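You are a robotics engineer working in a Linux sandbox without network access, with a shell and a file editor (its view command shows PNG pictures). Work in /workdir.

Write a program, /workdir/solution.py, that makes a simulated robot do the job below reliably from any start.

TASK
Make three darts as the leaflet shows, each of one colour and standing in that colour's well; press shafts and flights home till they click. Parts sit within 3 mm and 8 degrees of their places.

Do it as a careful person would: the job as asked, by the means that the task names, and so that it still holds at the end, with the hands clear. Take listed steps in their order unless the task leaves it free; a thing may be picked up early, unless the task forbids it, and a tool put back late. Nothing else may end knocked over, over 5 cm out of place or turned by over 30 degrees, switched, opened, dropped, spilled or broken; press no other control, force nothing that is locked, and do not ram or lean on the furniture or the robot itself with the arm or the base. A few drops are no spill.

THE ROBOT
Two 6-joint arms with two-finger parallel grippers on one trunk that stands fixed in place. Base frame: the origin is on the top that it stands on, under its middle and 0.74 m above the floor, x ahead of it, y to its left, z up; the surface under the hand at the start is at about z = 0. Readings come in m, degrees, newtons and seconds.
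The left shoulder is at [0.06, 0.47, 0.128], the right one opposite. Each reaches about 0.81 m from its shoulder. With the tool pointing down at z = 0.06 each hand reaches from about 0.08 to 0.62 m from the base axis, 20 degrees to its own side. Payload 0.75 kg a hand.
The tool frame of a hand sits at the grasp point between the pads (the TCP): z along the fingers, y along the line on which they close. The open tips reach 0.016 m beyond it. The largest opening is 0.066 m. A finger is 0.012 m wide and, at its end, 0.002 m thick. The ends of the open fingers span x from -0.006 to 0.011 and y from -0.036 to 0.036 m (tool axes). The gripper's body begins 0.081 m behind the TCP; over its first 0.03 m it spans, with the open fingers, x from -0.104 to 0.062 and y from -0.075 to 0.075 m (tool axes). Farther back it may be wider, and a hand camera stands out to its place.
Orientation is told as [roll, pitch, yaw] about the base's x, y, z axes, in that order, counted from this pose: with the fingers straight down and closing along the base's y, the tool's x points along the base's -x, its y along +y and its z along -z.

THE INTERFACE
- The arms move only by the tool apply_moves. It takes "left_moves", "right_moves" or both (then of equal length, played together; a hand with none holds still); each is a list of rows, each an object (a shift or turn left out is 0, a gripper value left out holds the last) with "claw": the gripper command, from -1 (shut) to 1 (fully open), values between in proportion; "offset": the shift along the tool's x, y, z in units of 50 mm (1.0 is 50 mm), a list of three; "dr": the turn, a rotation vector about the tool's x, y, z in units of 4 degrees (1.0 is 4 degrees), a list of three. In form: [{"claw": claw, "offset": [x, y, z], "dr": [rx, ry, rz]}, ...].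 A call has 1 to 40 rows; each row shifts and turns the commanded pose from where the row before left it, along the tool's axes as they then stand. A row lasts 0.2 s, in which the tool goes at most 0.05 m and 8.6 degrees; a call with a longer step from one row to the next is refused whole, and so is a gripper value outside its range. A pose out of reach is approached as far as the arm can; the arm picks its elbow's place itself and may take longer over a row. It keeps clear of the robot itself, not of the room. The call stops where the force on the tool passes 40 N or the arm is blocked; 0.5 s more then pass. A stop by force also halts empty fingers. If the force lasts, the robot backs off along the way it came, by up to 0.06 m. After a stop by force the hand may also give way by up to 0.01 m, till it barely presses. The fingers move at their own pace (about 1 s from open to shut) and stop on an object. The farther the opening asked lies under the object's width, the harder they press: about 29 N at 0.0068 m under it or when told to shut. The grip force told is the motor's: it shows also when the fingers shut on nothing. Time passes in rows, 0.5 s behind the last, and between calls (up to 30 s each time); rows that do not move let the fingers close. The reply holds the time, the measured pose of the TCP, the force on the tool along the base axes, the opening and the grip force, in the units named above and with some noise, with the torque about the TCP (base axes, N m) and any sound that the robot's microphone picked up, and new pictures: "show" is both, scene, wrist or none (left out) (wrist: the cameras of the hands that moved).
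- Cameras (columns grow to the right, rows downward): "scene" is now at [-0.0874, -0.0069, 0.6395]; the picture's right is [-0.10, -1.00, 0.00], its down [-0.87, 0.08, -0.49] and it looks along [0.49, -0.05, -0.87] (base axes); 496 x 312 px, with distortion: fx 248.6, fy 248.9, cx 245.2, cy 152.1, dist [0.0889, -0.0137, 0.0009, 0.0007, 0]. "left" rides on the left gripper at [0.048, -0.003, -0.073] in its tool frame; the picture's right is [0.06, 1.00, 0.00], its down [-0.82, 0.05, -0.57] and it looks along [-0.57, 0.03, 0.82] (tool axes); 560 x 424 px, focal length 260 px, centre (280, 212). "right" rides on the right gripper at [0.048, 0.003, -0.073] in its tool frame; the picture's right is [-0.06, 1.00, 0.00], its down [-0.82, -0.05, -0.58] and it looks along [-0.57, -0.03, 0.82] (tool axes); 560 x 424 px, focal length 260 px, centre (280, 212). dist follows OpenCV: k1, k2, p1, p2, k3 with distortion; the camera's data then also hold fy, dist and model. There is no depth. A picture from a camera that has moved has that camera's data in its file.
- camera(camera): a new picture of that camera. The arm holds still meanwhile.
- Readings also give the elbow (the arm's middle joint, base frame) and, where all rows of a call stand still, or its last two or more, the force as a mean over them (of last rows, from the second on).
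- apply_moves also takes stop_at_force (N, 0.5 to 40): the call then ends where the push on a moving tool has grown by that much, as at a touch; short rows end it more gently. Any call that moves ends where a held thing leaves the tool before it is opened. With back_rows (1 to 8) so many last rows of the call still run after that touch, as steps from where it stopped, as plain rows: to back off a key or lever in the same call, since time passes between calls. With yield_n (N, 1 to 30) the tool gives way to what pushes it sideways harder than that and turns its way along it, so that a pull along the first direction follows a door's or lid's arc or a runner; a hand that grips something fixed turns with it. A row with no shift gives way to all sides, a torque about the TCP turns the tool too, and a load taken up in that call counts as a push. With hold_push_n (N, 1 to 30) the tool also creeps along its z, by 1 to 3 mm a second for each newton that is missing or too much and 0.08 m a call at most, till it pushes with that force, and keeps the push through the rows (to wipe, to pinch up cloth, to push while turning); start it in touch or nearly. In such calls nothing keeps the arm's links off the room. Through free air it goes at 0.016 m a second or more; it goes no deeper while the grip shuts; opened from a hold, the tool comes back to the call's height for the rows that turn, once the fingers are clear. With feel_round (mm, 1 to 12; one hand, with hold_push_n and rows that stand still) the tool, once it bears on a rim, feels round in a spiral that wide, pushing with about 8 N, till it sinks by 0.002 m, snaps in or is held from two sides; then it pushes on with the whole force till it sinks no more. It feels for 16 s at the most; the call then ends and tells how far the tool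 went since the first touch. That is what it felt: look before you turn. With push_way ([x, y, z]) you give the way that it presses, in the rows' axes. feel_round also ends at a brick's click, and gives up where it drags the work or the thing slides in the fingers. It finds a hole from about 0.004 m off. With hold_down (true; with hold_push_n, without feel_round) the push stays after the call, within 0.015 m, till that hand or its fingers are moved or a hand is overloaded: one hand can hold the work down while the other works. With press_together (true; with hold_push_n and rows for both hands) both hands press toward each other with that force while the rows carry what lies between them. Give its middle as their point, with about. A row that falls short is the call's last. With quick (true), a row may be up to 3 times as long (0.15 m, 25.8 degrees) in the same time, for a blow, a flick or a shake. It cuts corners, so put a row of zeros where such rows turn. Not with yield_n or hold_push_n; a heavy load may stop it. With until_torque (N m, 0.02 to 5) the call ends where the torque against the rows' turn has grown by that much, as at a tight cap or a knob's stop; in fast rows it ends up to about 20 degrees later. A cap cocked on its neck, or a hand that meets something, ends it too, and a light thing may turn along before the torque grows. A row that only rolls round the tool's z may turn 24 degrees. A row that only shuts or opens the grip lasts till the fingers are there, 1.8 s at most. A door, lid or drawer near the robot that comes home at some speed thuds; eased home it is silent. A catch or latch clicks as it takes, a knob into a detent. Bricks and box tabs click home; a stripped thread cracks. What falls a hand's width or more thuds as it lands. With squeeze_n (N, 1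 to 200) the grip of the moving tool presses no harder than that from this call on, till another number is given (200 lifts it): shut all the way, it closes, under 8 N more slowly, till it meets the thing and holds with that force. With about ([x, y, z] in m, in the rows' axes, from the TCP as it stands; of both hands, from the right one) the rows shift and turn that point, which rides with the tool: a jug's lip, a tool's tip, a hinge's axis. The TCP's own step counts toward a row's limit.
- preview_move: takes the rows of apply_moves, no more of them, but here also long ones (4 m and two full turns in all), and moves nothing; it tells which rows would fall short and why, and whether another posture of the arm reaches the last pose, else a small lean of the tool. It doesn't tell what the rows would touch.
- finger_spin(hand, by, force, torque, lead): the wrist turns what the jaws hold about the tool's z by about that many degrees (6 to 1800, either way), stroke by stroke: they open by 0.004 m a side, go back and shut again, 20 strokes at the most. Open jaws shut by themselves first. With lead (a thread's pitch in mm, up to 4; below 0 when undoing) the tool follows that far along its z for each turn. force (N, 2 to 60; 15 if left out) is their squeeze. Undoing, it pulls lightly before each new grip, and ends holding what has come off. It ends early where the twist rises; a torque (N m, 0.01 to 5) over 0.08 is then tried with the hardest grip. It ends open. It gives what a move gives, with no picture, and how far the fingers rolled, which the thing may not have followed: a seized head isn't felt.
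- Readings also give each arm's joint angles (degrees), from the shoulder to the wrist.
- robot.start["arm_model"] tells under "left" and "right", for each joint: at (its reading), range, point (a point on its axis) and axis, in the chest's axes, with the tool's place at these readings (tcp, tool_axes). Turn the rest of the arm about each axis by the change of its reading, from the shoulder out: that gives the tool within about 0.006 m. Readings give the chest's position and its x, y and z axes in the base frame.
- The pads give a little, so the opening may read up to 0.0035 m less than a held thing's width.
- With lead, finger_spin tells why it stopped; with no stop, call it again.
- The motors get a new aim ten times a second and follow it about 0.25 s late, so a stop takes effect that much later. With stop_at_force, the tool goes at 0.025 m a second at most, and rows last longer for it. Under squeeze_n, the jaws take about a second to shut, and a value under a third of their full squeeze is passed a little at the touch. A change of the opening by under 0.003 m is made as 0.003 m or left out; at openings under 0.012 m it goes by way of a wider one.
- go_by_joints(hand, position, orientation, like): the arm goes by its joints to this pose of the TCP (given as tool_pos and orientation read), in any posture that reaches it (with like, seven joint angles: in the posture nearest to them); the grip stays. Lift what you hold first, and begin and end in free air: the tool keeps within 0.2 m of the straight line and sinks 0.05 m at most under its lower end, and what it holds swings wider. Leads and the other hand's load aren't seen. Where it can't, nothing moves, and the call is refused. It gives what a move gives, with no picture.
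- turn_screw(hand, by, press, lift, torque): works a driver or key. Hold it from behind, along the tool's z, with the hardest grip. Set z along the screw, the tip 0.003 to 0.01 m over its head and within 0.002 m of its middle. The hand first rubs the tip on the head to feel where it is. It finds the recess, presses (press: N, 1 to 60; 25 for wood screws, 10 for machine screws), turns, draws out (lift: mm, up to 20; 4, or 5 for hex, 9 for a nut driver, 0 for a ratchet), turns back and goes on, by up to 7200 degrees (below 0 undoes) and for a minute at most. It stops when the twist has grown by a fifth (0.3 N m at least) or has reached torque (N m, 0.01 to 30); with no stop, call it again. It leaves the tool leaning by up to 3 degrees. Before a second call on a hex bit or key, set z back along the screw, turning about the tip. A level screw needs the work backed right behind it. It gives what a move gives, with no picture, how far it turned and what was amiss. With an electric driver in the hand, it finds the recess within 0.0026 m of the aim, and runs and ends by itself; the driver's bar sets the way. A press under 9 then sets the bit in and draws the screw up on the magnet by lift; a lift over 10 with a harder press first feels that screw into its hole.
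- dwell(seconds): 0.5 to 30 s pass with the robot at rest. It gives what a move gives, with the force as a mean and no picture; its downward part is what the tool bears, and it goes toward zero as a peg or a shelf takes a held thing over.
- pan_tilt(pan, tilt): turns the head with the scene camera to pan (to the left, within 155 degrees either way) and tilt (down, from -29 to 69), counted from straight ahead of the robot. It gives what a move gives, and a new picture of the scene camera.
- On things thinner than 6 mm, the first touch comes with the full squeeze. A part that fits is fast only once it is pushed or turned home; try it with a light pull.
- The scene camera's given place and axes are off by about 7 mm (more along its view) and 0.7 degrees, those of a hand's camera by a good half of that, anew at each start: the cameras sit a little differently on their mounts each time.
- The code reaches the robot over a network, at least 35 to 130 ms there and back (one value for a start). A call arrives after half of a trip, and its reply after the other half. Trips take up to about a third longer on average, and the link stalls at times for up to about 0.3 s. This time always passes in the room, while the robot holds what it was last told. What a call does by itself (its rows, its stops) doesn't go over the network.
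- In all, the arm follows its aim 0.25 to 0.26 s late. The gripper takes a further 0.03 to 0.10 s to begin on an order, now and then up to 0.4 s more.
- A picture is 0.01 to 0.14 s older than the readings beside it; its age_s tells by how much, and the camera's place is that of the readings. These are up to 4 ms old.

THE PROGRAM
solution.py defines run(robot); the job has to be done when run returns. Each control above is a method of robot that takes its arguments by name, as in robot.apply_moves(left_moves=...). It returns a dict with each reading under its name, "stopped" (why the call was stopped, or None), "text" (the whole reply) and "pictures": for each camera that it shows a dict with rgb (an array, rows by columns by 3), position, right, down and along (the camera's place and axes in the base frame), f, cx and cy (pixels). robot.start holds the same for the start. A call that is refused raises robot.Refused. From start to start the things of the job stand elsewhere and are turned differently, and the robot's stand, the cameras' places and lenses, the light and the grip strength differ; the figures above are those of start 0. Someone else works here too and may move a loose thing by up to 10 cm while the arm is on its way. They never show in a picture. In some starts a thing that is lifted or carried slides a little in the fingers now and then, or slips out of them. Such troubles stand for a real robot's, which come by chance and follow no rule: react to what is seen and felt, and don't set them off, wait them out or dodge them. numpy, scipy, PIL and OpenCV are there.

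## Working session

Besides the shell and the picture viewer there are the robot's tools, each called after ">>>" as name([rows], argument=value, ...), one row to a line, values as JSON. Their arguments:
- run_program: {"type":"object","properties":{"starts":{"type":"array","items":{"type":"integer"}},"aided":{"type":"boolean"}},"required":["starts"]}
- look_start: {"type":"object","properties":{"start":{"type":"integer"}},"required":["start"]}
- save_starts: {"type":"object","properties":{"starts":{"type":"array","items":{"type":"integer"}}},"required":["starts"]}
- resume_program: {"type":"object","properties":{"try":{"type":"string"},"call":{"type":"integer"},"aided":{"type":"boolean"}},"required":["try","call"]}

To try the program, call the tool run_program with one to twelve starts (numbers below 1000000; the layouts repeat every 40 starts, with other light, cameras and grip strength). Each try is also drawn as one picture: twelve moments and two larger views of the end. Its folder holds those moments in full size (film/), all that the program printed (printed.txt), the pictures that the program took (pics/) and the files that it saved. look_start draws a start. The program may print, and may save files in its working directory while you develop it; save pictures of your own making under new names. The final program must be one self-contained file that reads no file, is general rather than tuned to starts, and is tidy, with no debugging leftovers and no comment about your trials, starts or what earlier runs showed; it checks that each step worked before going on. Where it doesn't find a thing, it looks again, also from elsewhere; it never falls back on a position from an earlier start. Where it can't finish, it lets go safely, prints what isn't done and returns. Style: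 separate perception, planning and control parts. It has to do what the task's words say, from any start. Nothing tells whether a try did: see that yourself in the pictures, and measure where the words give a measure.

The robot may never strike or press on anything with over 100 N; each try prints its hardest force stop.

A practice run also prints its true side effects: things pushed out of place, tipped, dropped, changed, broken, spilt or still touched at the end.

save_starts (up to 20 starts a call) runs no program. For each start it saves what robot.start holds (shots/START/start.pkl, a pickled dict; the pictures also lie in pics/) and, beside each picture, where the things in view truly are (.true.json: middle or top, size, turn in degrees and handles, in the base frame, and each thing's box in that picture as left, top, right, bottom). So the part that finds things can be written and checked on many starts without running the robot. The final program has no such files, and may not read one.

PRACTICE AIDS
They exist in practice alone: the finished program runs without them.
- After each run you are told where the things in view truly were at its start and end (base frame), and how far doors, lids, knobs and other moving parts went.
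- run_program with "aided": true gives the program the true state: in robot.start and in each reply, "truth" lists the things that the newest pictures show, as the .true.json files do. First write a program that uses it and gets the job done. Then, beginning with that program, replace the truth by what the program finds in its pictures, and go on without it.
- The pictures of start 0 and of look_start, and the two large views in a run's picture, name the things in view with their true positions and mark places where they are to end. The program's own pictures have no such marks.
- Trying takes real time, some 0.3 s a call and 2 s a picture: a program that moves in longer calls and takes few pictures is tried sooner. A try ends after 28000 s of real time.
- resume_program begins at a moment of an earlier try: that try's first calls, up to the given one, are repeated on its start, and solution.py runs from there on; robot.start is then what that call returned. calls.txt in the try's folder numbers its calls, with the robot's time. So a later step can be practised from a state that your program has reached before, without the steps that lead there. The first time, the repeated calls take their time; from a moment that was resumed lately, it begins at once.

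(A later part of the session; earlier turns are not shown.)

```bash
cd /workdir && cat src/70_rig.py; cat dev/tail.py; cat dev/st.py
```

```text
# =============================================================================
# Control: moving soft joints accurately
# =============================================================================

PLAY = np.array([0.05, 0.5, 0.35, 0.18, 0.2, 0.16]) * DEG      # friction lag of a moving joint
GREATEST_SAG = 2 * DEG


class Rig:
    """The link to the robot.

    A joint trails its command by a steady sag, and by its friction against the
    way it last went. Both are added to the commands, and the sag is learnt anew
    from each free move.
    """

    def __init__(self, robot):
        self.robot = robot
        self.arms = {hand: Arm(hand) for hand in HANDS}
        for arm in self.arms.values():
            arm.read_mount(robot.start)
        self.clicks = 0
        self._note(robot.start)
        self.gains = {hand: np.ones(3) for hand in HANDS}
        self.command = dict(self.joints)
        self.aim = dict(self.joints)
        self.freedom = dict.fromkeys(HANDS, 1.0)
        self.sag = {hand: np.zeros(6) for hand in HANDS}
        self.way = {hand: np.zeros(6) for hand in HANDS}
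        self.asked = {hand: self.opening(hand) for hand in HANDS}

    def _note(self, reply):
        self.reply = reply
        self.clicks += any(sound in str(reply.get('heard')) for sound in ('snap', 'click'))
        self.joints = {hand: arm.read_joints(reply) for hand, arm in self.arms.items()}

    def _play(self, rows, **options):
        """One call of apply_moves with rows for each hand."""
        try:
            self._note(self.robot.apply_moves(**{hand + '_moves': rows[hand] for hand in rows}, **options))
        except self.robot.Refused as refusal:
            raise Setback(f'a move was refused: {refusal}') from None
        if self.reply['stopped']:
            for hand in rows:
                self.command[hand] = self.aim[hand] = self.joints[hand]
                self.freedom[hand] = 0
            raise Setback(f'a move was stopped: {self.reply["stopped"]}')

    def tool(self, hand):
        return self.arms[hand].pose(self.joints[hand])

    def opening(self, hand):
        return self.reply[hand + '_opening']

    def lift_force(self, hand):
        """How hard something pushes the hand up, the joints' friction included."""
        return self.reply[hand + '_contact_force'][2]

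    def solids(self, hand):
        return self.arms[hand].solids(self.joints[hand], self.opening(hand))

    def look(self, *hands):
        """Lets the arms come to rest and returns a view from each of these hands."""
        self._play({hand: [{}] for hand in hands}, show='wrist')
        return [View(self.reply, hand, self.arms, self.gains[hand]) for hand in hands]

    def balance(self, views):
        """Sets each camera's white balance by these views, and applies it to them."""
        for hand in HANDS:
            own = [view for view in views if view.hand == hand]
            gains = colour_gains([view.image for view in own])
            self.gains[hand] = self.gains[hand] * gains
            for view in own:
                view.balance(gains)

    def _rows(self, hand, commands, start):
        """Rows of apply_moves through commanded postures, and the posture after each row."""
        arm, rows, reached = self.arms[hand], [], []
        for end in commands:
            for count in itertools.count(1):
                postures = np.linspace(start, end, count + 1)
                poses = [arm.nominal_pose(joints) for joints in postures]
                moves = np.array([twist_of(invert(a) @ b) for a, b in zip(poses, poses[1:])])
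                if (np.linalg.norm(moves.reshape(-1, 2, 3), axis=2) < (0.042, 8 * DEG)).all():
                    break
            rows += [{'offset': (move[:3] / 0.05).tolist(), 'dr': (move[3:] / (4 * DEG)).tolist()}
                     for move in moves]
            reached += list(postures[1:])
            start = end
        return rows, reached

    def reaches(self, hand, path):
        """Whether the robot itself finds a path from its present posture in reach."""
        rows, _ = self._rows(hand, path, self.command[hand])
        while len(rows) > 40:
            first, second = (nudge(np.r_[np.array(row['offset']) * 0.05, np.array(row['dr']) * 4 * DEG])
                             for row in rows[:2])
            move = twist_of(first @ second)
            rows[:2] = [{'offset': (move[:3] / 0.05).tolist(), 'dr': (move[3:] / (4 * DEG)).tolist()}]
        try:
            return 'short' not in self.robot.preview_move(**{hand + '_moves': rows})['text']
        except self.robot.Refused:
            return False

    def _send(self, hand, commands, **options):
        """Plays commanded postures."""
        rows, reached = self._rows(hand, commands, self.command[hand])
        rows[0]['claw'] = float(np.clip(2 * self.asked[hand] / FULL_OPENING - 1, -1, 1))
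        for first in range(0, len(rows), 40):
            self._play({hand: rows[first:first + 40]}, **options)
            self.command[hand] = reached[:first + 40][-1]

    def follow(self, hand, path, opening=None, freedom=1.0):
        """Moves through postures, one row each at least.

        `freedom` is how far the readings after the move tell the sag: 0 if it may end in touch.
        """
        if opening is not None:
            self.asked[hand] = opening
        way, commands = self.way[hand], []
        if self.freedom[hand]:
            lag = self.command[hand] - self.joints[hand] - PLAY * way
            sag = np.clip(lag, -GREATEST_SAG, GREATEST_SAG)
            self.command[hand] = self.command[hand] - (lag - sag)       # the rest was never carried out
            self.sag[hand] += self.freedom[hand] * (sag - self.sag[hand])
        here = self.origin(hand)
        for joints in path:
            moving = np.abs(joints - here) > 0.05 * DEG
            way[moving] = np.sign(joints - here)[moving]
            here = np.where(moving, joints, here)
            commands.append(joints + self.sag[hand] + PLAY * way)
        self.aim[hand], self.freedom[hand] = path[-1], freedom
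        self._send(hand, commands)

    def origin(self, hand):
        """The posture that the next move counts from."""
        return self.joints[hand] if self.freedom[hand] == 1 else self.aim[hand]

    def glide(self, hand, *tools, step=12 * MM, **how):
        """Moves the tool through poses along straight lines."""
        arm, path = self.arms[hand], []
        for start, end in zip((arm.pose(self.origin(hand)), *tools), tools):
            leg = straight(arm, start, end, step)
            if leg is None:
                raise NoWay(f'the {hand} hand cannot reach that far')
            path += leg
        self.follow(hand, path, **how)

    def settle(self, hand, tool, point, back, tolerance):
        """Tries to bring the tool to a pose, and a point in its frame to within tolerances along x, y and z.

        Friction makes small steps erratic, so a miss is mended by going `back` and coming again.
        A firm touch ends that. Tells whether the tool got there, roughly at least.
        """
        approach, misses = [shift(back * share) @ tool for share in (1, 1, 0.75, 0.5, 0.25, 0)], []
        firm = max(self.lift_force(hand), 0) + 11
        for widening in (1, 1, 1.2, 1.4, 1.7, 2, 2.5, 3):
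            self.glide(hand, *approach, freedom=0.6)
            misses.append(carry(self.tool(hand), point) - carry(tool, point))
            dbg('   settle', misses[-1] / MM)
            if self.lift_force(hand) > firm:
                dbg('   TOUCH', self.lift_force(hand), firm)
                self.relax(hand)
                break
            if np.linalg.norm(misses[-1] / tolerance) < widening:
                return True
            if len(misses) > 3 and np.linalg.norm(np.mean(misses[-3:], axis=0)) > 3 * MM:
                break
        return np.linalg.norm(misses[-1]) < 3 * MM

    def push(self, hand, tool, force):
        """Exerts that much more force, and draws the tool back to the pose that it is to keep meanwhile.

        Only the shoulder and the elbow give way under load; the wrist is held by its friction.
        """
        arm, joints = self.arms[hand], self.joints[hand]
        kept = arm.joints_for(tool, JOINT_SLACK)
        give = arm.torques(joints, force, tool[:3, 3]) / STIFFNESS * (1, 1, 1, 0, 0, 0)
        self.freedom[hand] = 0
        self._send(hand, [self.command[hand] + give + (0 if kept is None else 0.7 * (kept - joints))])

    def relax(self, hand):
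        """Takes all push off, the hand staying where it is."""
        self.aim[hand], self.freedom[hand] = self.joints[hand], 0
        self.way[hand][:] = 0
        self._send(hand, [self.joints[hand] + self.sag[hand]])

    def grip(self, hand, opening, squeeze=200):
        """Sets the fingers, the arm staying as it is, and returns the opening reached."""
        self.asked[hand] = opening
        self._send(hand, [self.command[hand]], squeeze_n=squeeze)
        self.freedom[hand] = 0
        return self.opening(hand)



# ---------------- development only ----------------
import pickle, time, traceback
np.set_printoptions(precision=1, suppress=True, linewidth=200)
_LOG = []; _TILES = []; _STATE = {}; _OUT = []
def dbg(*a, watch=None):
    r = _LOG[-1][2] if _LOG else {}
    _OUT.append('%4d %5.1f ' % (len(_LOG), _STATE.get('clock', 0)) + ' '.join('%.2f' % x if isinstance(x, float) else str(x) for x in a))
    if watch:
        part, target, views = watch
        if r.get('truth'):
            errs = []
            for p in (part, target):
                if p is None or not (p.hand or p.pose is not None): continue
                c = carry(views[-1].tools[p.hand] @ p.held if p.hand else p.pose, Z * p.kind.length / 2)
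                if p.kind is WELL:
                    T = [carry(flat_pose(*t['centre'][:2], (t['yaw'] + 90) * DEG), WELL_PLACES[p.colour] + Z * STAND_TOP) for t in r['truth'] if t['name'] == 'dart stand']; tilt = [0]
                else:
                    T = [np.array(t['centre']) for t in r['truth'] if p.kind.name in t['name'] and p.colour in t['name']]; tilt = [t.get('tilt') for t in r['truth'] if p.kind.name in t['name'] and p.colour in t['name']]
                if T: i = np.argmin([np.linalg.norm(c - t) for t in T]); errs.append((c - T[i]) / MM); _OUT[-1] += ' | err %s t%s' % (errs[-1], tilt[i])
            if len(errs) == 2: _OUT[-1] += ' REL %s' % (errs[0] - errs[1])
        for v in views:
            sol = [p.kind.solid.at(v.tools[p.hand] @ p.held if p.hand else p.pose) for p in (part, target) if p is not None and (p.hand or p.pose is not None)]
            c = v.project(target.point(1) if target is not None and target.pose is not None else sol[0].centre)[0]; R, S = 55, 2
            c = np.clip(c, (R, R - 20), v.size - R)
            M = np.array([[S, 0, (R - c[0]) * S], [0, S, (R - c[1]) * S]])
            t = cv2.warpAffine(v.image[..., ::-1], M, (2 * R * S, 2 * R * S), flags=cv2.INTER_CUBIC)
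            for so in sol:
                for q in v.project(visible_outline(v, so)[0])[0]:
                    x, y = (M @ np.r_[q, 1]).round().astype(int)
                    if 0 <= x < 2 * R * S and 0 <= y < 2 * R * S: t[y, x] = 255
            cv2.putText(t, '%d %s' % (len(_LOG), v.hand[0]), (2, 14), 0, 0.5, (0, 255, 255), 1); _TILES.append(t); _STATE.setdefault('tiles', []).append(len(_LOG))
class _Proxy:
    def __init__(self, robot): self._r = robot; self.start = robot.start; self.Refused = robot.Refused
    def __getattr__(self, name):
        f = getattr(self._r, name)
        def call(**k):
            r = f(**k); _LOG.append((name, k, r)); _STATE['clock'] = r.get('clock', _STATE.get('clock', 0)) or 0
            return r
        return call
class _P(pickle.Pickler):
    def persistent_id(self, o):
        if isinstance(o, type) and globals().get(o.__name__) is o: return o.__name__
        if isinstance(o, Kind): return o.name.upper()
        if isinstance(o, _Proxy): return 'robot'
class _U(pickle.Unpickler):
    def persistent_load(self, n): return _STATE['robot'] if n == 'robot' else globals()[n]
def _save(*state):
    if 'robot' in _STATE: _P(open('state%d.pkl' % len(_LOG), 'wb')).dump(state); dbg('saved', len(_LOG))
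def _load(tag, n):
    import glob
    return _U(open(glob.glob('/workdir/runs/*%s*/state%d.pkl' % (tag, n))[0], 'rb')).load()
_run = run
def run(robot):
    t = time.process_time()
    _STATE['robot'] = _Proxy(robot)
    try: _run(_STATE['robot'])
    except BaseException: _OUT.append(traceback.format_exc()); print(traceback.format_exc()[-600:])
    _OUT.append('cpu %.0f s, clock %.0f' % (time.process_time() - t, _STATE['clock']))
    open('trace.txt', 'w').write('\n'.join(_OUT) + '\n')
    open('tiles.txt', 'w').write(' '.join(map(str, _STATE.get('tiles', []))))
    pickle.dump((robot.start, _LOG), open('log.pkl', 'wb'))
    for k in range(0, len(_TILES), 48):
        T = _TILES[k:k + 48]; T += [T[0] * 0] * (-len(T) % 8)
        cv2.imwrite('tiles%d.png' % (k // 48), np.vstack([np.hstack(T[i:i + 8]) for i in range(0, len(T), 8)]))
import sys,pickle,glob,time
sys.path.insert(0,'/workdir/dev')
from lib import *
import lib
np.set_printoptions(precision=1,suppress=True,linewidth=200)
lib.dbg=lambda *a,**k:None
class U(pickle.Unpickler):
    def persistent_load(s,n): return None if n=='robot' else getattr(lib,n)
def rundir(tag): return sorted(glob.glob('/workdir/runs/*%s'%tag))[-1]
def states(tag): return sorted(int(f.split('state')[-1][:-4]) for f in glob.glob(rundir(tag)+'/state*.pkl'))
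def state(tag,n):
    n=max(k for k in states(tag) if k<=n); return U(open(rundir(tag)+'/state%d.pkl'%n,'rb')).load()
def logof(tag): return pickle.load(open(rundir(tag)+'/log.pkl','rb'))[1]
```

```bash
cd /workdir && cat src/65_grips.py src/60_routes.py
```

```text
# =============================================================================
# Planning: grips, places and viewpoints
# =============================================================================

STAND_OFF = 45 * MM         # open fingers come and go by this much along their length
LIFT = 35 * MM
HOVER = 27 * MM             # a part first stops this far above the mouth that it is to enter
FINGER_ROOM = 7 * MM        # between each open finger and the part
TIP_MIDDLE, TIP_HALF_WIDTH = 2.7 * MM, 6.2 * MM
FIRM_PURCHASE = 5 * MM      # the least length of a part between the pads that will do for pressing it home
TILTS = np.array([0, 12, 24, 34, 44, 54, 64, 76, 90]) * DEG
FAIR_COST, WORST_COST = 6.5, 30.0       # of a transfer: beyond these it is avoided, and not made at all
SPINS = [turn(Z * angle * DEG) for angle in range(0, 360, 15)]


@dataclass
class Goal:
    """Where a part is to be put."""
    poses: list             # any of these will do
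    depth: float = 0.0      # how far it goes down from the mouth
    target: Part = None     # what it goes into or over
    pressed: bool = False
    slides: tuple = (0.0,)  # how far it may be left to slide by itself


@dataclass
class Pick:
    """A way of taking a part."""
    cost: float
    station: 'Station'
    held: np.ndarray        # the part's pose in the tool's frame
    flipped: bool           # whether the part is taken by its lower end


def cheapest(options, surcharge, limit=np.inf):
    """The best of (cost, item) pairs under a limit once a surcharge is added, which is dear to work out."""
    best = (limit, None)
    for cost, item in sorted(options, key=lambda option: option[0]):
        if cost >= best[0]:
            break
        best = min(best, (cost + surcharge(item), item), key=lambda option: option[0])
    return (np.inf, None) if best[1] is None else best


def goal_for(scene, dart):
    """The Goal of a dart's next part."""
    kind = scene.wanted(dart)
    host, depth = STEPS[kind]
    slides = np.array({NOSE: (0, 2, 4), COLLAR: (0, 3, 18, 36)}.get(kind, (0,))) * MM
    return Goal([scene.seat(dart) @ spin for spin in SPINS], depth, scene.fitted(dart, host),
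                kind in (SHAFT, FLIGHT), tuple(slides))


def resting_goal(kind, turns, spot):
    """The Goal of resting on a spot, turned in any of these ways."""
    solids = [kind.solid.at(pose) for pose in turns]
    return Goal([shift(spot - np.r_[solid.centre[:2], solid.points[:, 2].min() - 0.5 * MM]) @ pose
                 for pose, solid in zip(turns, solids)], slides=(0.0, 3 * MM))


def purchase(kind, held):
    """The length of a part that the pads surely touch when it sits so in the tool's frame."""
    axis = carry(held, np.outer(np.arange(0, kind.length, 0.25 * MM), Z))
    touched = []
    for error in (-1.5 * MM, 0, 1.5 * MM):
        x, _, z = (axis + np.cross(held[:3, 2], Y) * error).T
        touched.append(np.sum((z < TIP) & (np.abs(x - TIP_MIDDLE) < TIP_HALF_WIDTH + 0.15 * (TIP - z))))
    return np.mean(touched + [min(touched)]) * 0.25 * MM


@functools.lru_cache(maxsize=None)
def grip_pose(kind, tilt, room):
    """The purchase of the best grip on a part, and the tool's pose for it in the part's frame.

    The fingers lean by `tilt` from the part's axis and end within `room` beyond it.
    """
    farthest = min(8 * MM, room - TIP_HALF_WIDTH * abs(np.cos(tilt)))
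    height = kind.lowest_grip + TIP_HALF_WIDTH * abs(np.sin(tilt))
    tools = [shift((np.sign(tilt) * beyond, 0, height)) @ tool_turn(0, tilt) @ shift((-TIP_MIDDLE, 0, -TIP))
             for beyond in np.linspace(min(farthest, 0), farthest, 9)]
    return max(((purchase(kind, invert(tool)), tool) for tool in tools), key=lambda option: option[0])


def is_endwise(held):
    """Whether the pads are on a part's end faces."""
    return abs(held[1, 2]) > 0.7


def width_of(kind, held):
    return kind.length if is_endwise(held) else 2 * kind.radius


def fills(kind, held, opening):
    """Whether shut fingers with this opening have a part between them as expected."""
    width = width_of(kind, held)
    return width - 2 * (kind.radius - kind.rim) - 3.5 * MM < opening < width + 2 * MM


def squared(kind, held):
    """How a part sits in the tool's frame once the pads have drawn it into their middle plane."""
    height = kind.length / 2 if is_endwise(held) else carry(invert(held), Z * (TIP - 6 * MM))[2]
    pivot = shift(carry(held, Z * height))
    righted = turn(np.cross(held[:3, 2], unit(held[:3, 2] * (Y if is_endwise(held) else X + Z))))
    return shift(pivot[:3, 3] * (1, 0, 1)) @ righted @ invert(pivot) @ held


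def grounded(scene, kind, pose):
    """The pose brought down or up onto the top under it, if it nearly rests there."""
    pose = levelled(kind, pose)
    solid = kind.solid.at(pose)
    gap = solid.points[:, 2].min() - scene.floor(solid.centre)
    return shift(-Z * gap) @ pose if kind.holes and abs(gap) < 3.5 * MM else pose


def crowding(gap, wanted):
    """The cost of having less room than wanted."""
    return np.inf if gap < 0.3 * MM else 6 * max(0.0, 1 - gap / wanted) ** 3


class Station:
    """A tool pose where a part is taken or left, with the ways there: empty from behind, loaded from above."""

    def __init__(self, arm, tool, rise, width, opening):
        self.arm, self.tool = arm, tool
        rises = np.linspace(0, rise, int(rise / 0.05) + 2)[1:]
        self.openings = [opening] * 3 + [width] * len(rises)
        self.postures, self.strain = [], np.inf
        for pose in itertools.chain((tool @ shift(-Z * back * STAND_OFF) for back in (0, 1, 0.4)),
                                    (shift(Z * height) @ tool for height in rises)):
            self.postures.append(arm.joints_for(pose))
            if self.postures[-1] is None:
                return
        if max(np.abs(joints - self.postures[0]).max() for joints in self.postures) < 50 * DEG:
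            self.strain = max(map(strain, self.postures)) + 6 * sum(
                np.abs(self.postures - other).max(1).min() < 10 * DEG for other in arm.barred)

    def crowding(self, things, tops):
        """The cost of nearby things. The fingers alone may come close to the tops."""
        worst = 0.0
        for joints, opening in zip(self.postures, self.openings):
            solids = self.arm.solids(joints, opening)
            worst = max(worst, crowding(least_gap(solids[:2], tops, 1.5 * MM), 1.5 * MM),
                        crowding(least_gap(solids[:2], things, 9 * MM), 9 * MM),
                        crowding(least_gap(solids[2:], things + tops, 26 * MM) - 4 * MM, 22 * MM))
            if worst == np.inf:
                break
        return worst


def plan_place(scene, arm, part, held, goal, limit=np.inf):
    """The cost and the Station for taking a part, held so in the tool's frame, to its goal."""
    if goal.target and is_endwise(held):
        return np.inf, None
    width = width_of(part.kind, held)
    under = [other for other in scene.others(part)
             if goal.target and other.dart and other.dart == goal.target.dart and other.kind is not SHAFT]
    things = scene.fixtures + [other.solid() for other in scene.others(part) if other not in under]
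    tops = scene.tops() + [other.solid() for other in under]
    options = []
    for pose, slide in itertools.product(goal.poses, goal.slides):
        station = Station(arm, shift(Z * slide) @ pose @ invert(held), max(goal.depth - slide + HOVER, LIFT),
                          width, width + FINGER_ROOM)
        if station.strain < np.inf:
            give = goal.pressed * arm.torques(station.postures[0], -20 * Z, pose[:3, 3]) / STIFFNESS
            unsteady = goal.pressed * max(0.0, 30 * DEG - station.postures[0][4]) / (7 * DEG)
            options.append((station.strain + give @ give / (5 * DEG) ** 2 + unsteady ** 2
                            + (slide / max(*goal.slides, MM)) ** 2, station))
    return cheapest(options, lambda station: station.crowding(things, tops), limit)


def side_grips(kind, pose, floors, tilt, extra=0.0):
    """The costs, tool poses and openings for taking a part by its sides, the fingers leaning so from its axis."""
    if abs(pose[2, 2]) > 0.8:
        spins, heights = SPINS, [1.0]
    else:
        spins = [turn(Z * (yaw_of(pose[2, :2]) + (side + lean) * DEG))
                 for side in (0, 180) for lean in (0, 8, -8, 15, -15, 22, -22, 30, -30, 42, -42)]
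        heights = [carry(pose, Z * 0.75 * kind.length)[2] - floor for floor in floors]
    for spin, share, height in itertools.product(spins, (1, 0.5), heights):
        opening, slant = 2 * (kind.radius + share * FINGER_ROOM), abs((pose @ spin)[2, 1])
        room = (height - 1.2 * MM - slant * (opening / 2 + 2 * MM)) / np.sqrt(1 - slant ** 2)
        touched, grip = grip_pose(kind, tilt, min(round(room * 2000) / 2000, 0.02))
        tool = pose @ spin @ grip
        if touched > (2 * MM if kind.holes else FIRM_PURCHASE + 2 * MM) and tool[2, 2] < 0.2:
            yield (extra + 3 * max(0.0, 1 - touched / (12 * MM)) ** 2 + 3 * (1 - share) + 8 * slant ** 2,
                   tool, opening)


def end_grips(kind, pose, floors, tilt):
    """The same for taking a lying part by its end faces, the fingers leaning so from straight down."""
    middle = carry(pose, Z * kind.length / 2)
    for side, aside, share, floor in itertools.product((90, -90), (0, 3, -3), (1, 0.5), floors):
        tool = shift(middle) @ tool_turn(yaw_of(pose[:, 2]) + side * DEG, tilt) @ shift(X * aside * MM)
        room = tool[2, 3] - floor - 1.2 * MM - TIP_HALF_WIDTH * abs(np.sin(tilt))
        beyond = min(room / np.cos(tilt), kind.radius - 2 * MM)
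        if beyond > -2 * MM:
            yield (1.5 + abs(aside) / 4 + 3 * (1 - share) + max(0.0, 1 - beyond / (3 * MM)),
                   tool @ shift((-TIP_MIDDLE, 0, beyond - TIP)), kind.length + 2 * share * FINGER_ROOM)


def plan_picks(scene, arms, part, pose, any_end=False):
    """The best way to take a part at a pose, for each arm and each way of holding it.

    Unless `any_end` is set, only the grips are tried that serve for fitting it.
    """
    kind, things, tops = part.kind, scene.things(part), scene.tops()
    pose = grounded(scene, kind, pose)
    floors = {scene.floor(carry(pose, Z * 0.75 * kind.length) + aside) for aside in circle(18 * MM, 0, 12)}
    tilts = [tilt for tilt in np.r_[TILTS, -TILTS[1:]] if kind is not FLIGHT or abs(tilt) < 80 * DEG]
    families = [(False, side_grips(kind, pose, floors, tilt)) for tilt in tilts]
    if kind is COLLAR or kind is NOSE and any_end:
        families += [(True, side_grips(kind, end_over_end(kind, pose), floors, tilt)) for tilt in tilts]
    if kind.holes and any_end and abs(pose[2, 2]) < 0.2:
        families += [(False, end_grips(kind, pose, floors, tilt)) for tilt in tilts if abs(tilt) < 60 * DEG]
    if not kind.holes and any_end:
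        families += [(False, side_grips(kind, pose @ shift(Z * along), floors, side * tilt * DEG, extra=2))
                     for along in np.array((3,) if kind is FLIGHT else (0, -40, -80)) * MM
                     for tilt in (90, 105, 120) for side in (1, -1)]
    picks = []
    for flipped, grips in families:
        grips = list(grips)
        for arm in arms.values():
            stations = [(cost, Station(arm, tool, LIFT, width_of(kind, invert(tool) @ pose), opening))
                        for cost, tool, opening in grips]
            cost, station = cheapest([(cost + station.strain, station) for cost, station in stations],
                                     lambda station: station.crowding(things, tops), WORST_COST)
            if station:
                picks.append(Pick(cost, station, invert(station.tool) @ pose, flipped))
    return picks


def as_held(kind, pick):
    """A part's pose in the tool's frame after a Pick. A collar's upper end is the one that is held."""
    return end_over_end(kind, pick.held) if kind is COLLAR and pick.flipped else pick.held


def plan_transfer(scene, part, picks, goal, limit=WORST_COST):
    """The cost of the best way of taking a part to a goal, and its Pick or None."""
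    def surcharge(pick):
        return plan_place(scene, pick.station.arm, part, as_held(part.kind, pick), goal, limit - pick.cost)[0]

    return cheapest([(pick.cost, pick) for pick in picks], surcharge, limit)


def spare_places(scene, arm, part, near):
    """Clear level spots that are handy for an arm, the roomiest and nearest to a point first."""
    things, half, spots = scene.things(part), part.kind.length / 2, []
    for x, y in itertools.product(np.arange(0.135 + half, 0.45, 0.025), np.arange(-0.4, 0.41, 0.025)):
        spot = np.array([x, y, scene.floor((x, y))])
        room = min(thing.distance(spot[None] + Z * 10 * MM)[0] for thing in things + scene.tops()[:1])
        if (room > max(0.04, half) and 0.3 < np.linalg.norm(spot - arm.shoulder) < 0.48
                and all(scene.floor(spot + aside) == spot[2] for aside in circle(max(0.035, 0.7 * half), 0, 16))):
            spots.append((np.linalg.norm(spot - near) - 2 * min(room, 0.08), spot))
    return [spot for _, spot in sorted(spots, key=lambda entry: entry[0])]


def plan_detour(scene, arms, part, goal, limit):
    """A Pick and a Goal that put a part down where it is better placed for its own goal; or None.

    Neither of the two transfers may cost as much as `limit`.
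    """
    kind, picks = part.kind, plan_picks(scene, arms, part, part.pose, any_end=True)
    upright = part.stands() and kind.holes and (kind is COLLAR or part.pose[2, 2] > 0)
    least, best = limit, None
    for arm in sorted(arms.values(), key=lambda arm: np.linalg.norm(arm.shoulder - part.pose[:3, 3])):
        spots = spare_places(scene, arm, part, part.point(0.5))
        for spot, aside in itertools.product(spots[:12:4], (0, 40 * DEG, -40 * DEG)):
            inward = turn(Z * (yaw_of(arm.shoulder - spot) + aside))
            if upright:
                turns = SPINS
            elif kind is FLIGHT and not part.stands():
                turns = [inward @ turn(Z * -yaw_of(part.pose[:, 2])) @ part.pose]
            else:
                turns = [inward @ turn(Y * 90 * DEG) @ spin for spin in SPINS]
            spare = resting_goal(kind, turns, spot)
            _, pick = plan_transfer(scene, part, picks, spare, limit)
            if pick:
                cost, _ = plan_transfer(scene, part, plan_picks(scene, arms, part, spare.poses[0]), goal, least)
                if cost < least:
                    least, best = cost, (pick, spare)
                if cost < FAIR_COST + 1.5:
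                    return best
    return best


def plan_set_down(scene, arm, part, tool):
    """The Goal for leaving a carried part on a clear spot, as it hangs or with the hand plumb; or None."""
    hanging = tool @ part.held
    plumb = tool_turn(0, 0) @ part.held
    for spot in spare_places(scene, arm, part, hanging[:3, 3])[:12:2]:
        goal = resting_goal(part.kind, [spin @ pose for spin in SPINS[::2] for pose in (hanging, plumb)], spot)
        if plan_place(scene, arm, part, part.held, goal)[1]:
            return goal
    return None


def viewing_poses():
    """Tool poses whose camera sees the origin, each with the camera's place."""
    poses = []
    for heading, dip, roll, off_axis in itertools.product(range(0, 360, 20), (12, 28, 45, 65),
                                                          (0, 45, -45, 90, -90, 180), (12, 30, 46, 60)):
        sight = tool_turn(heading * DEG, (90 - dip) * DEG, roll * DEG)
        for distance in (0.14, 0.19, 0.26):
            camera = sight @ shift(-Z * distance)
            poses.append((camera[:3, 3], camera @ turn(Y * off_axis * DEG) @ shift(-CAMERA_PLACE)))
    return [(eye, tool) for eye, tool in poses if tool[2, 2] < 0.1]


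VIEWING_POSES = viewing_poses()


def side_on(across, distance=0.0):
    """The wish for a low view from about that far, at right angles to a level direction."""
    return lambda eye: (4 * (unit(eye[:2]) @ unit(across[:2])) ** 2 + 3 * unit(eye)[2] ** 2
                        + ((np.linalg.norm(eye) - distance) / 0.17) ** 2)


def sameness(eye, spot, views):
    """The cost of looking at a spot from the side that earlier views show."""
    return sum(4 * max(0.0, unit(eye) @ unit(view.eye - spot)) ** 4 for view in views)


def end_on(axis, spot, views):
    """The wish for a near, fresh view of either end of something."""
    return lambda eye: (8 * (1 - abs(unit(eye) @ axis)) + 2 * (np.linalg.norm(eye) / 0.17) ** 2
                        + 0.6 * sameness(eye, spot, views))


def fresh_side(spot, views, dip, distance):
    """The wish for a fresh view of a spot."""
    return lambda eye: (8 * (unit(eye)[2] - np.sin(dip)) ** 2 + 8 * (np.linalg.norm(eye) / distance - 1) ** 2
                        + sameness(eye, spot, views))


def search_spots(near):
    """Spots all over the working area, the nearest to a point first."""
    spots = [np.array([x, y, 0]) for x in (0.08, 0.26, 0.44) for y in (-0.4, -0.2, 0, 0.2, 0.4)]
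    return sorted(spots, key=lambda spot: np.linalg.norm(spot - near))


def plan_view(arm, present, marks, wish, obstacles, hiders, shunned=()):
    """A posture from which the open hand's camera sees the marks, or None.

    `wish` gives the cost of a camera place, as seen from the marks' middle.
    """
    middle, options = marks.mean(0), []
    for eye, tool in VIEWING_POSES:
        cost = wish(eye)
        joints = arm.joints_for(shift(middle) @ tool) if cost < 8 else None
        if joints is not None and not any(np.abs(joints - other).max() < 15 * DEG for other in shunned):
            options.append((cost + 0.5 * strain(joints) + 0.3 * np.abs(joints - present).max(), joints))

    def surcharge(joints):
        eye = carry(arm.pose(joints), CAMERA_PLACE)
        hidden = np.any([solid.blocks(eye, marks) for solid in hiders], axis=0).mean()
        if hidden > 0.7:
            return np.inf
        gap = least_gap(arm.solids(joints, FULL_OPENING), obstacles, 40 * MM)
        return 8 * hidden ** 2 + crowding(gap - 12 * MM, 28 * MM)

    return cheapest(options, surcharge, 14)[1]


# =============================================================================
# Planning: ways through free space
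# =============================================================================

ROUTE_MARGINS = (22 * MM, 11 * MM)      # the room to keep if possible, and at least


def least_gap(solids, obstacles, enough):
    for solid, obstacle in itertools.product(solids, obstacles):
        enough = solid.gap(obstacle, enough)
        if enough < 0:
            break
    return enough


def stride(arm, start, end):
    """Roughly how far the fastest point of the hand goes between two postures."""
    change = np.abs(end - start)
    move = twist_of(invert(arm.pose(start)) @ arm.pose(end))
    return max(np.linalg.norm(move[:3]), 0.3 * np.linalg.norm(move[3:]),
               0.4 * change[:3].max(), 0.25 * change[3:].max())


def straight(arm, start, end, step):
    """Joint angles along a straight line between two tool poses, or None if it leaves the reach."""
    move = twist_of(invert(start) @ end)
    count = int(max(np.linalg.norm(move[:3]), 0.2 * np.linalg.norm(move[3:])) / step) + 1
    path = [arm.joints_for(start @ nudge(move * (i + 1) / count), JOINT_SLACK) for i in range(count)]
    return None if any(joints is None for joints in path) else path


def strain(joints):
    """How awkward a posture is: stretched, near the wrist's dead point or near a joint's limit."""
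    degrees = joints / DEG
    excess = ((55 - degrees[2]) / 25, (degrees[2] - 145) / 20, (35 - degrees[4]) / 15,
              (degrees[4] - 105) / 14, (abs(degrees[5]) - 130) / 35, (abs(degrees[3]) - 20) / 70)
    return sum(max(0.0, share) ** 2 for share in excess)


def home_joints(arm):
    """A raised posture over the arm's own side of the table."""
    return np.array([-22 * arm.side, -10, 94, 0, 92, 0]) * DEG


def plan_route(arm, start, end, opening, obstacles, margin, load=None):
    """Postures that lead from start to end a margin clear of the obstacles, or None.

    `load` is a solid in the tool's frame. Next to its ends the route need not be
    clearer than the ends themselves are.
    """
    def room(joints):
        solids = arm.solids(joints, opening) + ([load.at(arm.pose(joints))] if load else [])
        return least_gap(solids, obstacles, margin)

    ends = [(joints, room(joints) * 0.8 - 2 * MM) for joints in (start, end)]
    checked = {}

    def clear(a, b):
        key = (a.tobytes(), b.tobytes())
        if key not in checked:
            between = np.linspace(a, b, int(stride(arm, a, b) / (18 * MM)) + 2)
            checked[key] = all(
                room(joints) >= min(margin, *(gap + 0.12 * stride(arm, joints, near) for near, gap in ends))
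                for joints in itertools.chain(between[2::4], between[::4], between[1::2]))
        return checked[key]

    def escapes(joints):
        tool = arm.pose(joints)
        inward = unit((arm.shoulder - tool[:3, 3]) * (1, 1, 0))
        moves = [Z * 0.04, Z * 0.09, Z * 0.16, inward * 0.06 + Z * 0.05, inward * 0.08 + Z * 0.12,
                 -tool[:3, 2] * 0.06, -tool[:3, 2] * 0.12, -X * 0.06 + Z * 0.03]
        found = [arm.joints_for(shift(move) @ tool) for move in moves]
        return [[]] + [[posture] for posture in found if posture is not None]

    if clear(start, end):
        return [end]
    middle = (start + end) / 2
    overhead = [np.r_[middle[0], np.array(lift) * DEG, 0, middle[4:]] for lift in ((-4, 88), (-4, 65))]
    middles = [[], [home_joints(arm)]] + [[posture] for posture in overhead]
    routes = [[start] + a + b + c + [end]
              for a, b, c in itertools.product(escapes(start), middles, escapes(end))]
    routes.sort(key=lambda route: sum(stride(arm, a, b) + 0.04 for a, b in zip(route, route[1:])))
    for route in routes:
        legs = sorted(zip(route, route[1:]), key=lambda leg: np.abs(leg[1] - leg[0]).sum())
        if all(clear(a, b) for a, b in legs):
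            return route[1:]
    return None


def plan_retreat(arm, tool, opening, obstacles):
    """The tool's pose drawn back along the fingers, as far as it takes to get clear or as it can."""
    best = (-np.inf, tool)
    for back in np.array([20, 45, 65, 85, 105, 125]) * MM:
        joints = arm.joints_for(tool @ shift(-Z * back), JOINT_SLACK)
        if joints is None:
            break
        gap = least_gap(arm.solids(joints, opening), obstacles, 15 * MM)
        if back < 50 * MM or gap > best[0] + MM:
            best = (gap, tool @ shift(-Z * back))
        elif gap < best[0] - 3 * MM:
            break
    return best[1]


def survey_joints(arm):
    """Raised postures that show the whole side of the table and turn every joint widely."""
    postures = ((-62, 6, 89, -4, 105, -82), (-7, 13, 86, -43, 108, -111), (-19, -9, 113, -43, 102, 11),
                (-16, 15, 83, -39, 93, 96), (-11, -3, 98, -4, 95, 79), (-30, -2, 93, 6, 97, 81),
                (-59, -4, 99, 30, 85, 58), (-39, -2, 106, 49, 88, 124), (-25, 2, 96, 29, 91, 63))
    return np.array(postures) * (arm.side, 1, 1, arm.side, 1, arm.side) * DEG
```

```bash
cd /workdir && cat src/20_arm.py src/30_things.py; awk '$1+0>=345 && $1+0<=368' runs/033_start4/trace.txt | cut -c1-330;  awk '$1+0>=538 && $1+0<=565' runs/033_start6/trace.txt | cut -c1-330
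```

```text
# =============================================================================
# The robot's arms
# =============================================================================

UPPER_ARM, FOREARM, HAND_LENGTH = np.hypot(0.3, 0.05955), 0.3, 0.1997
ELBOW_CRANK = np.arctan2(0.05955, 0.3)
# Usable joint ranges; the waist counts towards the robot's middle.
JOINT_LOW = np.array([-50, -60, 24, -150, 14, -166]) * DEG
JOINT_HIGH = np.array([75.5, 64, 152, 150, 119, 166]) * DEG
JOINT_SLACK = np.array([1, 4, 8, 15, 6, 7]) * DEG       # what a correction may use beyond them
STIFFNESS = np.array([41, 265, 227, 11, 37, 10.0])      # N m per radian
FULL_OPENING = 66 * MM
TIP = 16.3 * MM                     # how far the fingertips reach beyond the TCP
CAMERA_PLACE = np.array([48, 0, -73]) * MM

# How far an arm may be from its readings: six joint zeros, the place of its
# foot, and the shift and turn of its camera on the mount.
ARM_ERROR_SPREAD = np.r_[np.array([1.5, 1, 1, 4, 4, 4]) * DEG, [5 * MM] * 3,
                         np.array([2.5, 2.5, 4.5]) * MM, [0.35 * DEG] * 3]


def partner(hand):
    return HANDS[1 - HANDS.index(hand)]


def finger_solid(side):
    """A finger with its gripping face in the plane y = 0."""
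    sections = [box((-3.5, 9), (0, 2), (16.3,)), box((-8, 12), (0, 10), (0,)),
                box((-18, 17), (0, 21), (-20,)), box((-30, 25), (0, 29), (-43,)),
                box((-20, 15), (0, 29), (-70,))]
    return Solid(np.vstack(sections) * [1, side, 1])


def finger_look(side):
    """The same finger as pictures show it, without the room that is kept around it."""
    sections = [box((-2.15, 7.85), (0, 0.9), (16.5,)), box((-24.5, 19.3), (0, 28.3), (-43,)),
                box((-20, 15), (0, 29), (-70,))]
    return Solid(np.vstack(sections) * [1, side, 1], spacing=1.5 * MM)


FINGERS = {side: finger_solid(side) for side in (-1, 1)}
FINGER_LOOKS = {side: finger_look(side) for side in (-1, 1)}
# The outline of a fingertip as the hand's camera sees it.
FINGERTIP_RIM = np.array([(11.4, 10, 0), (8.9, 0, 16.5), (-1.6, 0, 16.5), (-4.5, 0, 0)]) * MM
GRIPPER_BODY = Solid(box((-30, 20), (-75, 75), (-97, -70)),        # rail
                     box((-42, 25), (-37, 37), (-225, -97)),       # motor and wrist
                     box((-125, -42), (-25, 25), (-137, -92)),     # bracket
                     spacing=8 * MM)
CAMERA_BODY = Solid(box((20, 62), (-13, 13), (-95, -70)), spacing=8 * MM)
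ELBOW_BODY = Solid(box((-22, 60), (-36, 36), (200, 322)), spacing=20 * MM)
FOREARM_BODY = Solid(cylinder(0.04, -0.02, 0.32, sides=8), spacing=20 * MM)


def placed_fingers(fingers, tool, opening):
    return [fingers[side].at(tool @ shift(Y * side * opening / 2)) for side in fingers]


def gripper_solids(tool, opening):
    return placed_fingers(FINGERS, tool, opening) + [GRIPPER_BODY.at(tool), CAMERA_BODY.at(tool)]


def tool_turn(heading, tilt, roll=0.0):
    """Fingers tilted from straight down towards a heading; unrolled, the camera is below."""
    return turn(Z * heading) @ turn(Y * (np.pi - tilt)) @ turn(Z * roll)


class Arm:
    """Kinematics of one arm, both as its motors tell them and as they truly are."""

    def __init__(self, hand):
        self.hand = hand
        self.side = 1 if hand == 'left' else -1
        self.shoulder = np.array([0.06, 0.47 * self.side, 0.128])
        self.error = np.zeros(len(ARM_ERROR_SPREAD))
        self.mount = None       # the camera's nominal pose in the tool's frame
        self.barred = []        # postures to which it found no way

    def joint_frames(self, joints):
        """The nominal frame after each joint, and the tool's."""
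        frames, frame = [], shift(self.shoulder)
        reaches = (0 * Z, 0 * Z, np.array([0.05955, 0, 0.3]), 0 * Z, FOREARM * Z, 0 * Z)
        for angle, axis, reach in zip(joints, (Z, Y, Y, Z, Y, Z), reaches):
            link = turn(axis * angle)
            link[:3, 3] = reach
            frame = frame @ link
            frames.append(frame)
        return frames + [frame @ shift(Z * HAND_LENGTH)]

    def nominal_pose(self, joints):
        return self.joint_frames(joints)[-1]

    def nominal_joints(self, tool):
        """Elbow-up joint angles for a nominal tool pose, or None out of reach."""
        wrist = tool[:3, 3] - tool[:3, 2] * HAND_LENGTH - self.shoulder
        cosine = (wrist @ wrist - UPPER_ARM ** 2 - FOREARM ** 2) / (2 * UPPER_ARM * FOREARM)
        if abs(cosine) > 1:
            return None
        bend = np.arccos(cosine)
        waist = yaw_of(wrist)
        lean = (np.arctan2(np.hypot(*wrist[:2]), wrist[2])
                - np.arctan2(FOREARM * np.sin(bend), UPPER_ARM + FOREARM * cosine))
        rest = (turn(Z * waist) @ turn(Y * (lean + bend)))[:3, :3].T @ tool[:3, :3]
        return np.array([waist, lean - ELBOW_CRANK, bend + ELBOW_CRANK, yaw_of(rest[:, 2]),
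                         np.arccos(np.clip(rest[2, 2], -1, 1)),
                         np.arctan2(rest[2, 1], -rest[2, 0])])

    def pose(self, joints, error=None):
        """Where the tool truly is at these joint readings."""
        error = self.error if error is None else error
        return shift(error[6:9]) @ self.nominal_pose(joints + error[:6])

    def joints_for(self, tool, slack=0.0):
        """The joint readings that truly give a tool pose, or None where there are none."""
        joints = self.nominal_joints(shift(-self.error[6:9]) @ tool)
        if joints is None:
            return None
        joints -= self.error[:6]
        ranged = joints * (-self.side, 1, 1, 1, 1, 1)
        return joints if ((ranged > JOINT_LOW - slack) & (ranged < JOINT_HIGH + slack)).all() else None

    def read_mount(self, reply):
        """Notes where the camera is said to ride on the hand."""
        picture = reply['pictures'][self.hand]
        left, _, right = np.linalg.svd(np.c_[picture['right'], picture['down'], picture['along']])
        camera = shift(picture['position'])
        camera[:3, :3] = left @ right
        self.mount = invert(self.nominal_pose(self.read_joints(reply))) @ camera

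    def camera_pose(self, joints, error=None):
        """Where the hand camera truly is at these joint readings."""
        error = self.error if error is None else error
        return self.pose(joints, error) @ self.mount @ nudge(error[9:])

    def torques(self, joints, force, point):
        """The joint torques with which the arm exerts a force at a point."""
        frames = self.joint_frames(joints + self.error[:6])
        point = point - self.error[6:9]
        return np.array([frame[:3, column] @ np.cross(point - frame[:3, 3], force)
                         for frame, column in zip(frames, (2, 1, 1, 2, 1, 2))])

    def solids(self, joints, opening):
        """The two fingers, the gripper's body, its camera, the forearm and the elbow."""
        frames = self.joint_frames(joints + self.error[:6])
        foot = shift(self.error[6:9])
        return gripper_solids(foot @ frames[-1], opening) + [FOREARM_BODY.at(foot @ frames[3]),
                                                             ELBOW_BODY.at(foot @ frames[1])]

    def read_joints(self, reply):
        """The joint readings of a reply, refined by the finer reading of the tool's pose."""
        roll, pitch, yaw = np.array(reply[self.hand + '_orientation']) * DEG
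        tool = (shift(reply[self.hand + '_tool_pos']) @ turn(Z * yaw) @ turn(Y * pitch)
                @ turn(X * roll) @ turn(Y * np.pi))
        signs = np.array([-self.side, 1, 1, -self.side, 1, -self.side])
        coarse = np.delete(reply[self.hand + '_joint angles'], 2) * signs * DEG
        fine = self.nominal_joints(tool)
        return fine if fine is not None and np.abs(fine - coarse).max() < DEG else coarse


# =============================================================================
# The things of the job
# =============================================================================

STAND_TOP, BOARD_TOP, RACK_TOP = 32 * MM, 8.5 * MM, 33 * MM
RACK_FLOOR = 11 * MM
WELL_PLACES = dict(zip(COLOURS, np.outer([75, 0, -75], Y) * MM))
RACK_HOLES = box((60,), (-65, 0, 65), (0,)) + Z * RACK_FLOOR
RING_RADIUS, RING_INNER_RADIUS = 17.7 * MM, 11.35 * MM

STAND = Solid(box((-40, 40), (-115, 115), (0, STAND_TOP / MM)))
RING = Solid(cylinder(RING_RADIUS, STAND_TOP - 0.05 * MM, STAND_TOP, sides=36))
RING_HOLE = Solid(cylinder(RING_INNER_RADIUS, STAND_TOP - 0.05 * MM, STAND_TOP, sides=36))
BOARD_SIZE = np.array([300, 220]) * MM
BOARD = Solid(box((-150, 150), (-110, 110), (0, BOARD_TOP / MM)), spacing=6 * MM)
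RACK = Solid(box((45, 75), (-90, 90), (0, RACK_TOP / MM)))
PINS = Solid(*(cylinder(2.8 * MM, 0, 21 * MM, sides=6) + place
               for place in box((48, -61), (-65, 0, 65), (0,))))
TABLE = Solid(box((-500, 900), (-900, 900), (-100, 0)), spacing=9)
# The leaflet and the room's corner, seen from midway between the two boards.
LEAFLET = Solid(np.vstack([box((149, 344), (-213, 213), (0,)),
                           box((320, 344), (-213, 213), (266,))]), spacing=8 * MM)
WALLS = Solid(box((375, 900), (-900, 900), (0, 900)), box((-900, 900), (620, 900), (0, 900)),
              spacing=9)
# The head's mast and the feet of the arms, with the room that the robot keeps from them.
TRUNK = [Solid(cylinder(0.052, 0, 0.11, sides=12), cylinder(0.032, 0, 0.7, sides=8), spacing=15 * MM),
         *(Solid(cylinder(0.11, 0, 0.086, sides=16), cylinder(0.08, 0, 0.19, sides=12),
                 spacing=15 * MM).at(shift(Arm(hand).shoulder * (1, 1, 0))) for hand in HANDS)]


def disc(radius, height):
    return Solid(cylinder(radius, height - 0.02 * MM, height + 0.02 * MM))


class Kind:
    """The shape of a kind of part: a cylinder, maybe with fins, and with holes at its ends (0 or 1).

    The fingertips hold it no lower than `lowest_grip`. `body` is the piece of the
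    cylinder that shows its colour.
    """

    def __init__(self, name, radius, length, lowest_grip=0.0, fins=(), holes=(), bore=MM, rim=None, body=None):
        self.name, self.radius, self.length = name, radius, length
        self.lowest_grip, self.holes, self.rim = lowest_grip, holes, rim or radius
        self.spins = np.arange(0, 120 if fins else 1, 30) * DEG       # turns about its axis that look different
        self.solid = Solid(cylinder(radius, 0, length), *fins, spacing=2 * MM)
        self.painted = self.solid if body is None else Solid(body, spacing=2 * MM)
        self.mouths = {end: disc(bore, abs(end * length - 0.4 * MM)) for end in holes}
        self.rims = {end: disc(self.rim, end * length) for end in holes}


FIN = np.array([(r, y, z) for r, z in ((5, 2.1), (16.7, 14.9), (19, 33.2), (5, 30.4))
                for y in (-0.6, 0.6)]) * MM
PLUG = 12 * MM      # the dark lower end of a shaft
WELL = Kind('well', RING_RADIUS, 0.05 * MM)     # seen by its painted ring
NOSE = Kind('nose', 8.7 * MM, 28 * MM, 13 * MM, holes=(1,), bore=3.35 * MM, rim=8 * MM,
            body=np.vstack([circle(7.7 * MM, 0), cylinder(8.65 * MM, MM, 27 * MM), circle(8 * MM, 28 * MM)]))
SHAFT = Kind('shaft', 3 * MM, 120 * MM, 96 * MM, body=cylinder(3 * MM, PLUG, 120 * MM))
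COLLAR = Kind('collar', 7.25 * MM, 10.5 * MM, 1.8 * MM, holes=(0, 1), bore=3.7 * MM)
FLIGHT = Kind('flight', 5.75 * MM, 52 * MM, 37 * MM,
              fins=[carry(turn(Z * k * 120 * DEG), FIN) for k in range(3)])

# The leaflet's order. Each kind goes into or over another, and this far past its top.
STEPS = {NOSE: (WELL, 10 * MM), SHAFT: (NOSE, 14 * MM), COLLAR: (SHAFT, 106 * MM), FLIGHT: (SHAFT, 16 * MM)}


def end_over_end(kind, pose):
    return pose @ shift(Z * kind.length) @ turn(Y * np.pi)


@dataclass(eq=False)
class Part:
    """A part and what is known of it."""
    kind: Kind
    colour: str
    pose: np.ndarray = None     # None while it is carried or missing
    last: np.ndarray = None     # the point where a missing part was last
    dart: str = None            # the dart it has become part of
    views: list = field(default_factory=list)       # the best pictures of it as it is now
    inspected: bool = False     # whether it has had a close look as it is now
    unclicked: bool = False     # whether it is in its socket but was not heard to click
    hand: str = None            # the hand that carries it
    held: np.ndarray = None     # its pose in that hand's tool frame

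    def __str__(self):
        return f'{self.colour} {self.kind.name}'

    def lose(self, point):
        self.pose = self.dart = self.hand = None
        self.last, self.views, self.inspected = point, [], False

    def solid(self):
        return self.kind.solid.at(self.pose)

    def stands(self):
        return abs(self.pose[2, 2]) > 0.8

    def point(self, share):
        """A point on the axis: 0 is the lower end and 1 the upper."""
        return carry(self.pose, Z * share * self.kind.length)


class Scene:
    """Where the furniture and the parts are."""

    def __init__(self, stand, boards):
        self.stand = stand
        self.boards = boards        # poses of the shafts' board and the flights' board
        self.parts = [Part(kind, 'brass' if kind is COLLAR else colour)
                      for kind in STEPS for colour in COLOURS]
        left, right = (board[:3, 3] for board in boards)
        middle = flat_pose(*(left + right)[:2] / 2, yaw_of(left - right) - 90 * DEG)
        self.leaflet = LEAFLET.at(middle)
        self.fixtures = [RACK.at(boards[0]), PINS.at(boards[1]), self.leaflet, WALLS.at(middle), *TRUNK]

    def well(self, colour):
        return Part(WELL, colour, self.stand @ shift(WELL_PLACES[colour] + Z * STAND_TOP), dart=colour)

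    def take_over(self, earlier):
        """Carries the darts of an earlier scene over; they go along with their stand."""
        for part, before in zip(self.parts, earlier.parts):
            part.last = before.last if before.pose is None else before.point(0.5)
            if before.dart:
                part.dart, part.unclicked = before.dart, before.unclicked
                part.pose = self.stand @ invert(earlier.stand) @ before.pose

    def missing(self):
        return [part for part in self.parts if part.pose is None and not part.hand]

    def tops(self, sunk=0.0):
        """The flat things that parts may rest on."""
        placed = zip((STAND, TABLE, BOARD, BOARD), (self.stand, np.eye(4), *self.boards))
        return [solid.at(shift(-Z * sunk) @ pose) for solid, pose in placed]

    def others(self, part=None):
        return [other for other in self.parts if other is not part and other.pose is not None]

    def things(self, part=None):
        """Everything that stands on the tops, save one part."""
        return self.fixtures + [other.solid() for other in self.others(part)]

    def floor(self, point):
        """The height of the top that lies under a point."""
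        for solid, pose in zip((STAND, BOARD, BOARD), (self.stand, *self.boards)):
            if solid.distance(carry(invert(pose), [(point[0], point[1], MM)]))[0] < 0:
                return STAND_TOP if solid is STAND else BOARD_TOP
        return 0.0

    def fitted(self, dart, kind):
        """A dart's part of some kind, or None while it has none."""
        if kind is WELL:
            return self.well(dart)
        return next((part for part in self.parts if part.dart == dart and part.kind is kind), None)

    def wanted(self, dart):
        """The kind of part that a dart needs next, or None once it is whole."""
        return next((kind for kind in STEPS if not self.fitted(dart, kind)), None)

    def seat(self, dart):
        """Where a dart's next part belongs: upright, under the mouth of what takes it."""
        host, depth = STEPS[self.wanted(dart)]
        return shift(self.fitted(dart, host).point(1) - Z * depth)


 345 532.5    in [ -2.1  -0.8 -70.5] [0.7, 0.7, 3.4] 5.60 None
 349 537.6   placed brass collar red 2 [6.3 6.4]  | err [ 1.7 -2.8 -2.3] t0 | err [ 2.  -2.5 -1.5] t0 REL [-0.3 -0.3 -0.8]
 349 537.6 saved 349
 349 537.6 green flight DETOUR inf 2.00 False
 350 537.6   travel right 3 [ 28.7 -10.3 134.9   0.6  74.   -6.7] 22.00
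 353 543.7   reach True moved 0.4 turned 0.3 [-0.6 -0.2 48.4]
 355 546.4 SETBACK green flight a move was stopped: stopped in row 3 (right hand): the force on the tool passed its limit at 42 N (the readings are from after the stop); the commanded pose is now the measured one 
 358 549.8 saved 358
 358 549.8 green flight DETOUR inf 2.00 False
 359 549.8   travel right 1 [ 28.6 -10.4 135.1   0.5  73.7  -6.8] 22.00
 362 552.6   reach False moved 0.0 turned 0.0 [ 1.1  0.5 45.1]
 362 552.6 SETBACK green flight the green flight is not where it was 
 365 554.4   travel right 1 [ -3.2  -9.3 111.3  15.7 100.7 -39.1] 22.00
 367 557.2   search green flight [ 222.8 -386.6   33.5] 1 [ 230.7 -398.8   18.2] None
 368 557.2   travel left 1 [-22. -10.  94.   0.  92.   0.] 22.00
 538 748.0    in [ -0.1  -0.9 -15.4] [1.8, 1.8, 9.6] 33.20 snap
 541 751.1 saved 541
 541 751.1 red flight DETOUR inf 2.00 False
 542 751.1   travel right 2 [ 33.  -10.8 135.6   4.7  76.2  16.4] 22.00
 545 759.7   reach True moved 0.9 turned 1.2 [-1.8 -7.3 47. ]
 547 762.4 SETBACK red flight a move was stopped: stopped in row 5 (right hand): the force on the tool passed its limit at 48 N (the readings are from after the stop); the commanded pose is now the measured one 
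 550 765.2 saved 550
 550 765.2 red flight DETOUR inf 2.00 False
 551 765.2   travel right 1 [ 33.3 -11.8 136.4   4.5  75.3  16.7] 22.00
 554 767.6   reach True moved 0.5 turned 0.2 [ 0.9  0.8 47. ]
 556 770.5    settle [ 0.7  0.  -1.4]
 557 772.3    settle [ 0.3 -0.6 -0.4]
 558 773.0   reach False moved 0.0 turned 0.0 [ 0.1  0.7 -0.5] | err [2.  8.1 9.5] t87
 558 773.0 SETBACK red flight the red flight is not where it was 
 562 775.9   travel right 1 [ 66.8  -7.8 109.6 -13.2 103.8  42.6] 22.00
 564 778.3   search red flight [ 197.  -357.9   33.5] 1 [ 197.3 -369.8   16.2] None
 565 778.3   travel left 1 [-22. -10.  94.   0.  92.   0.] 22.00
```

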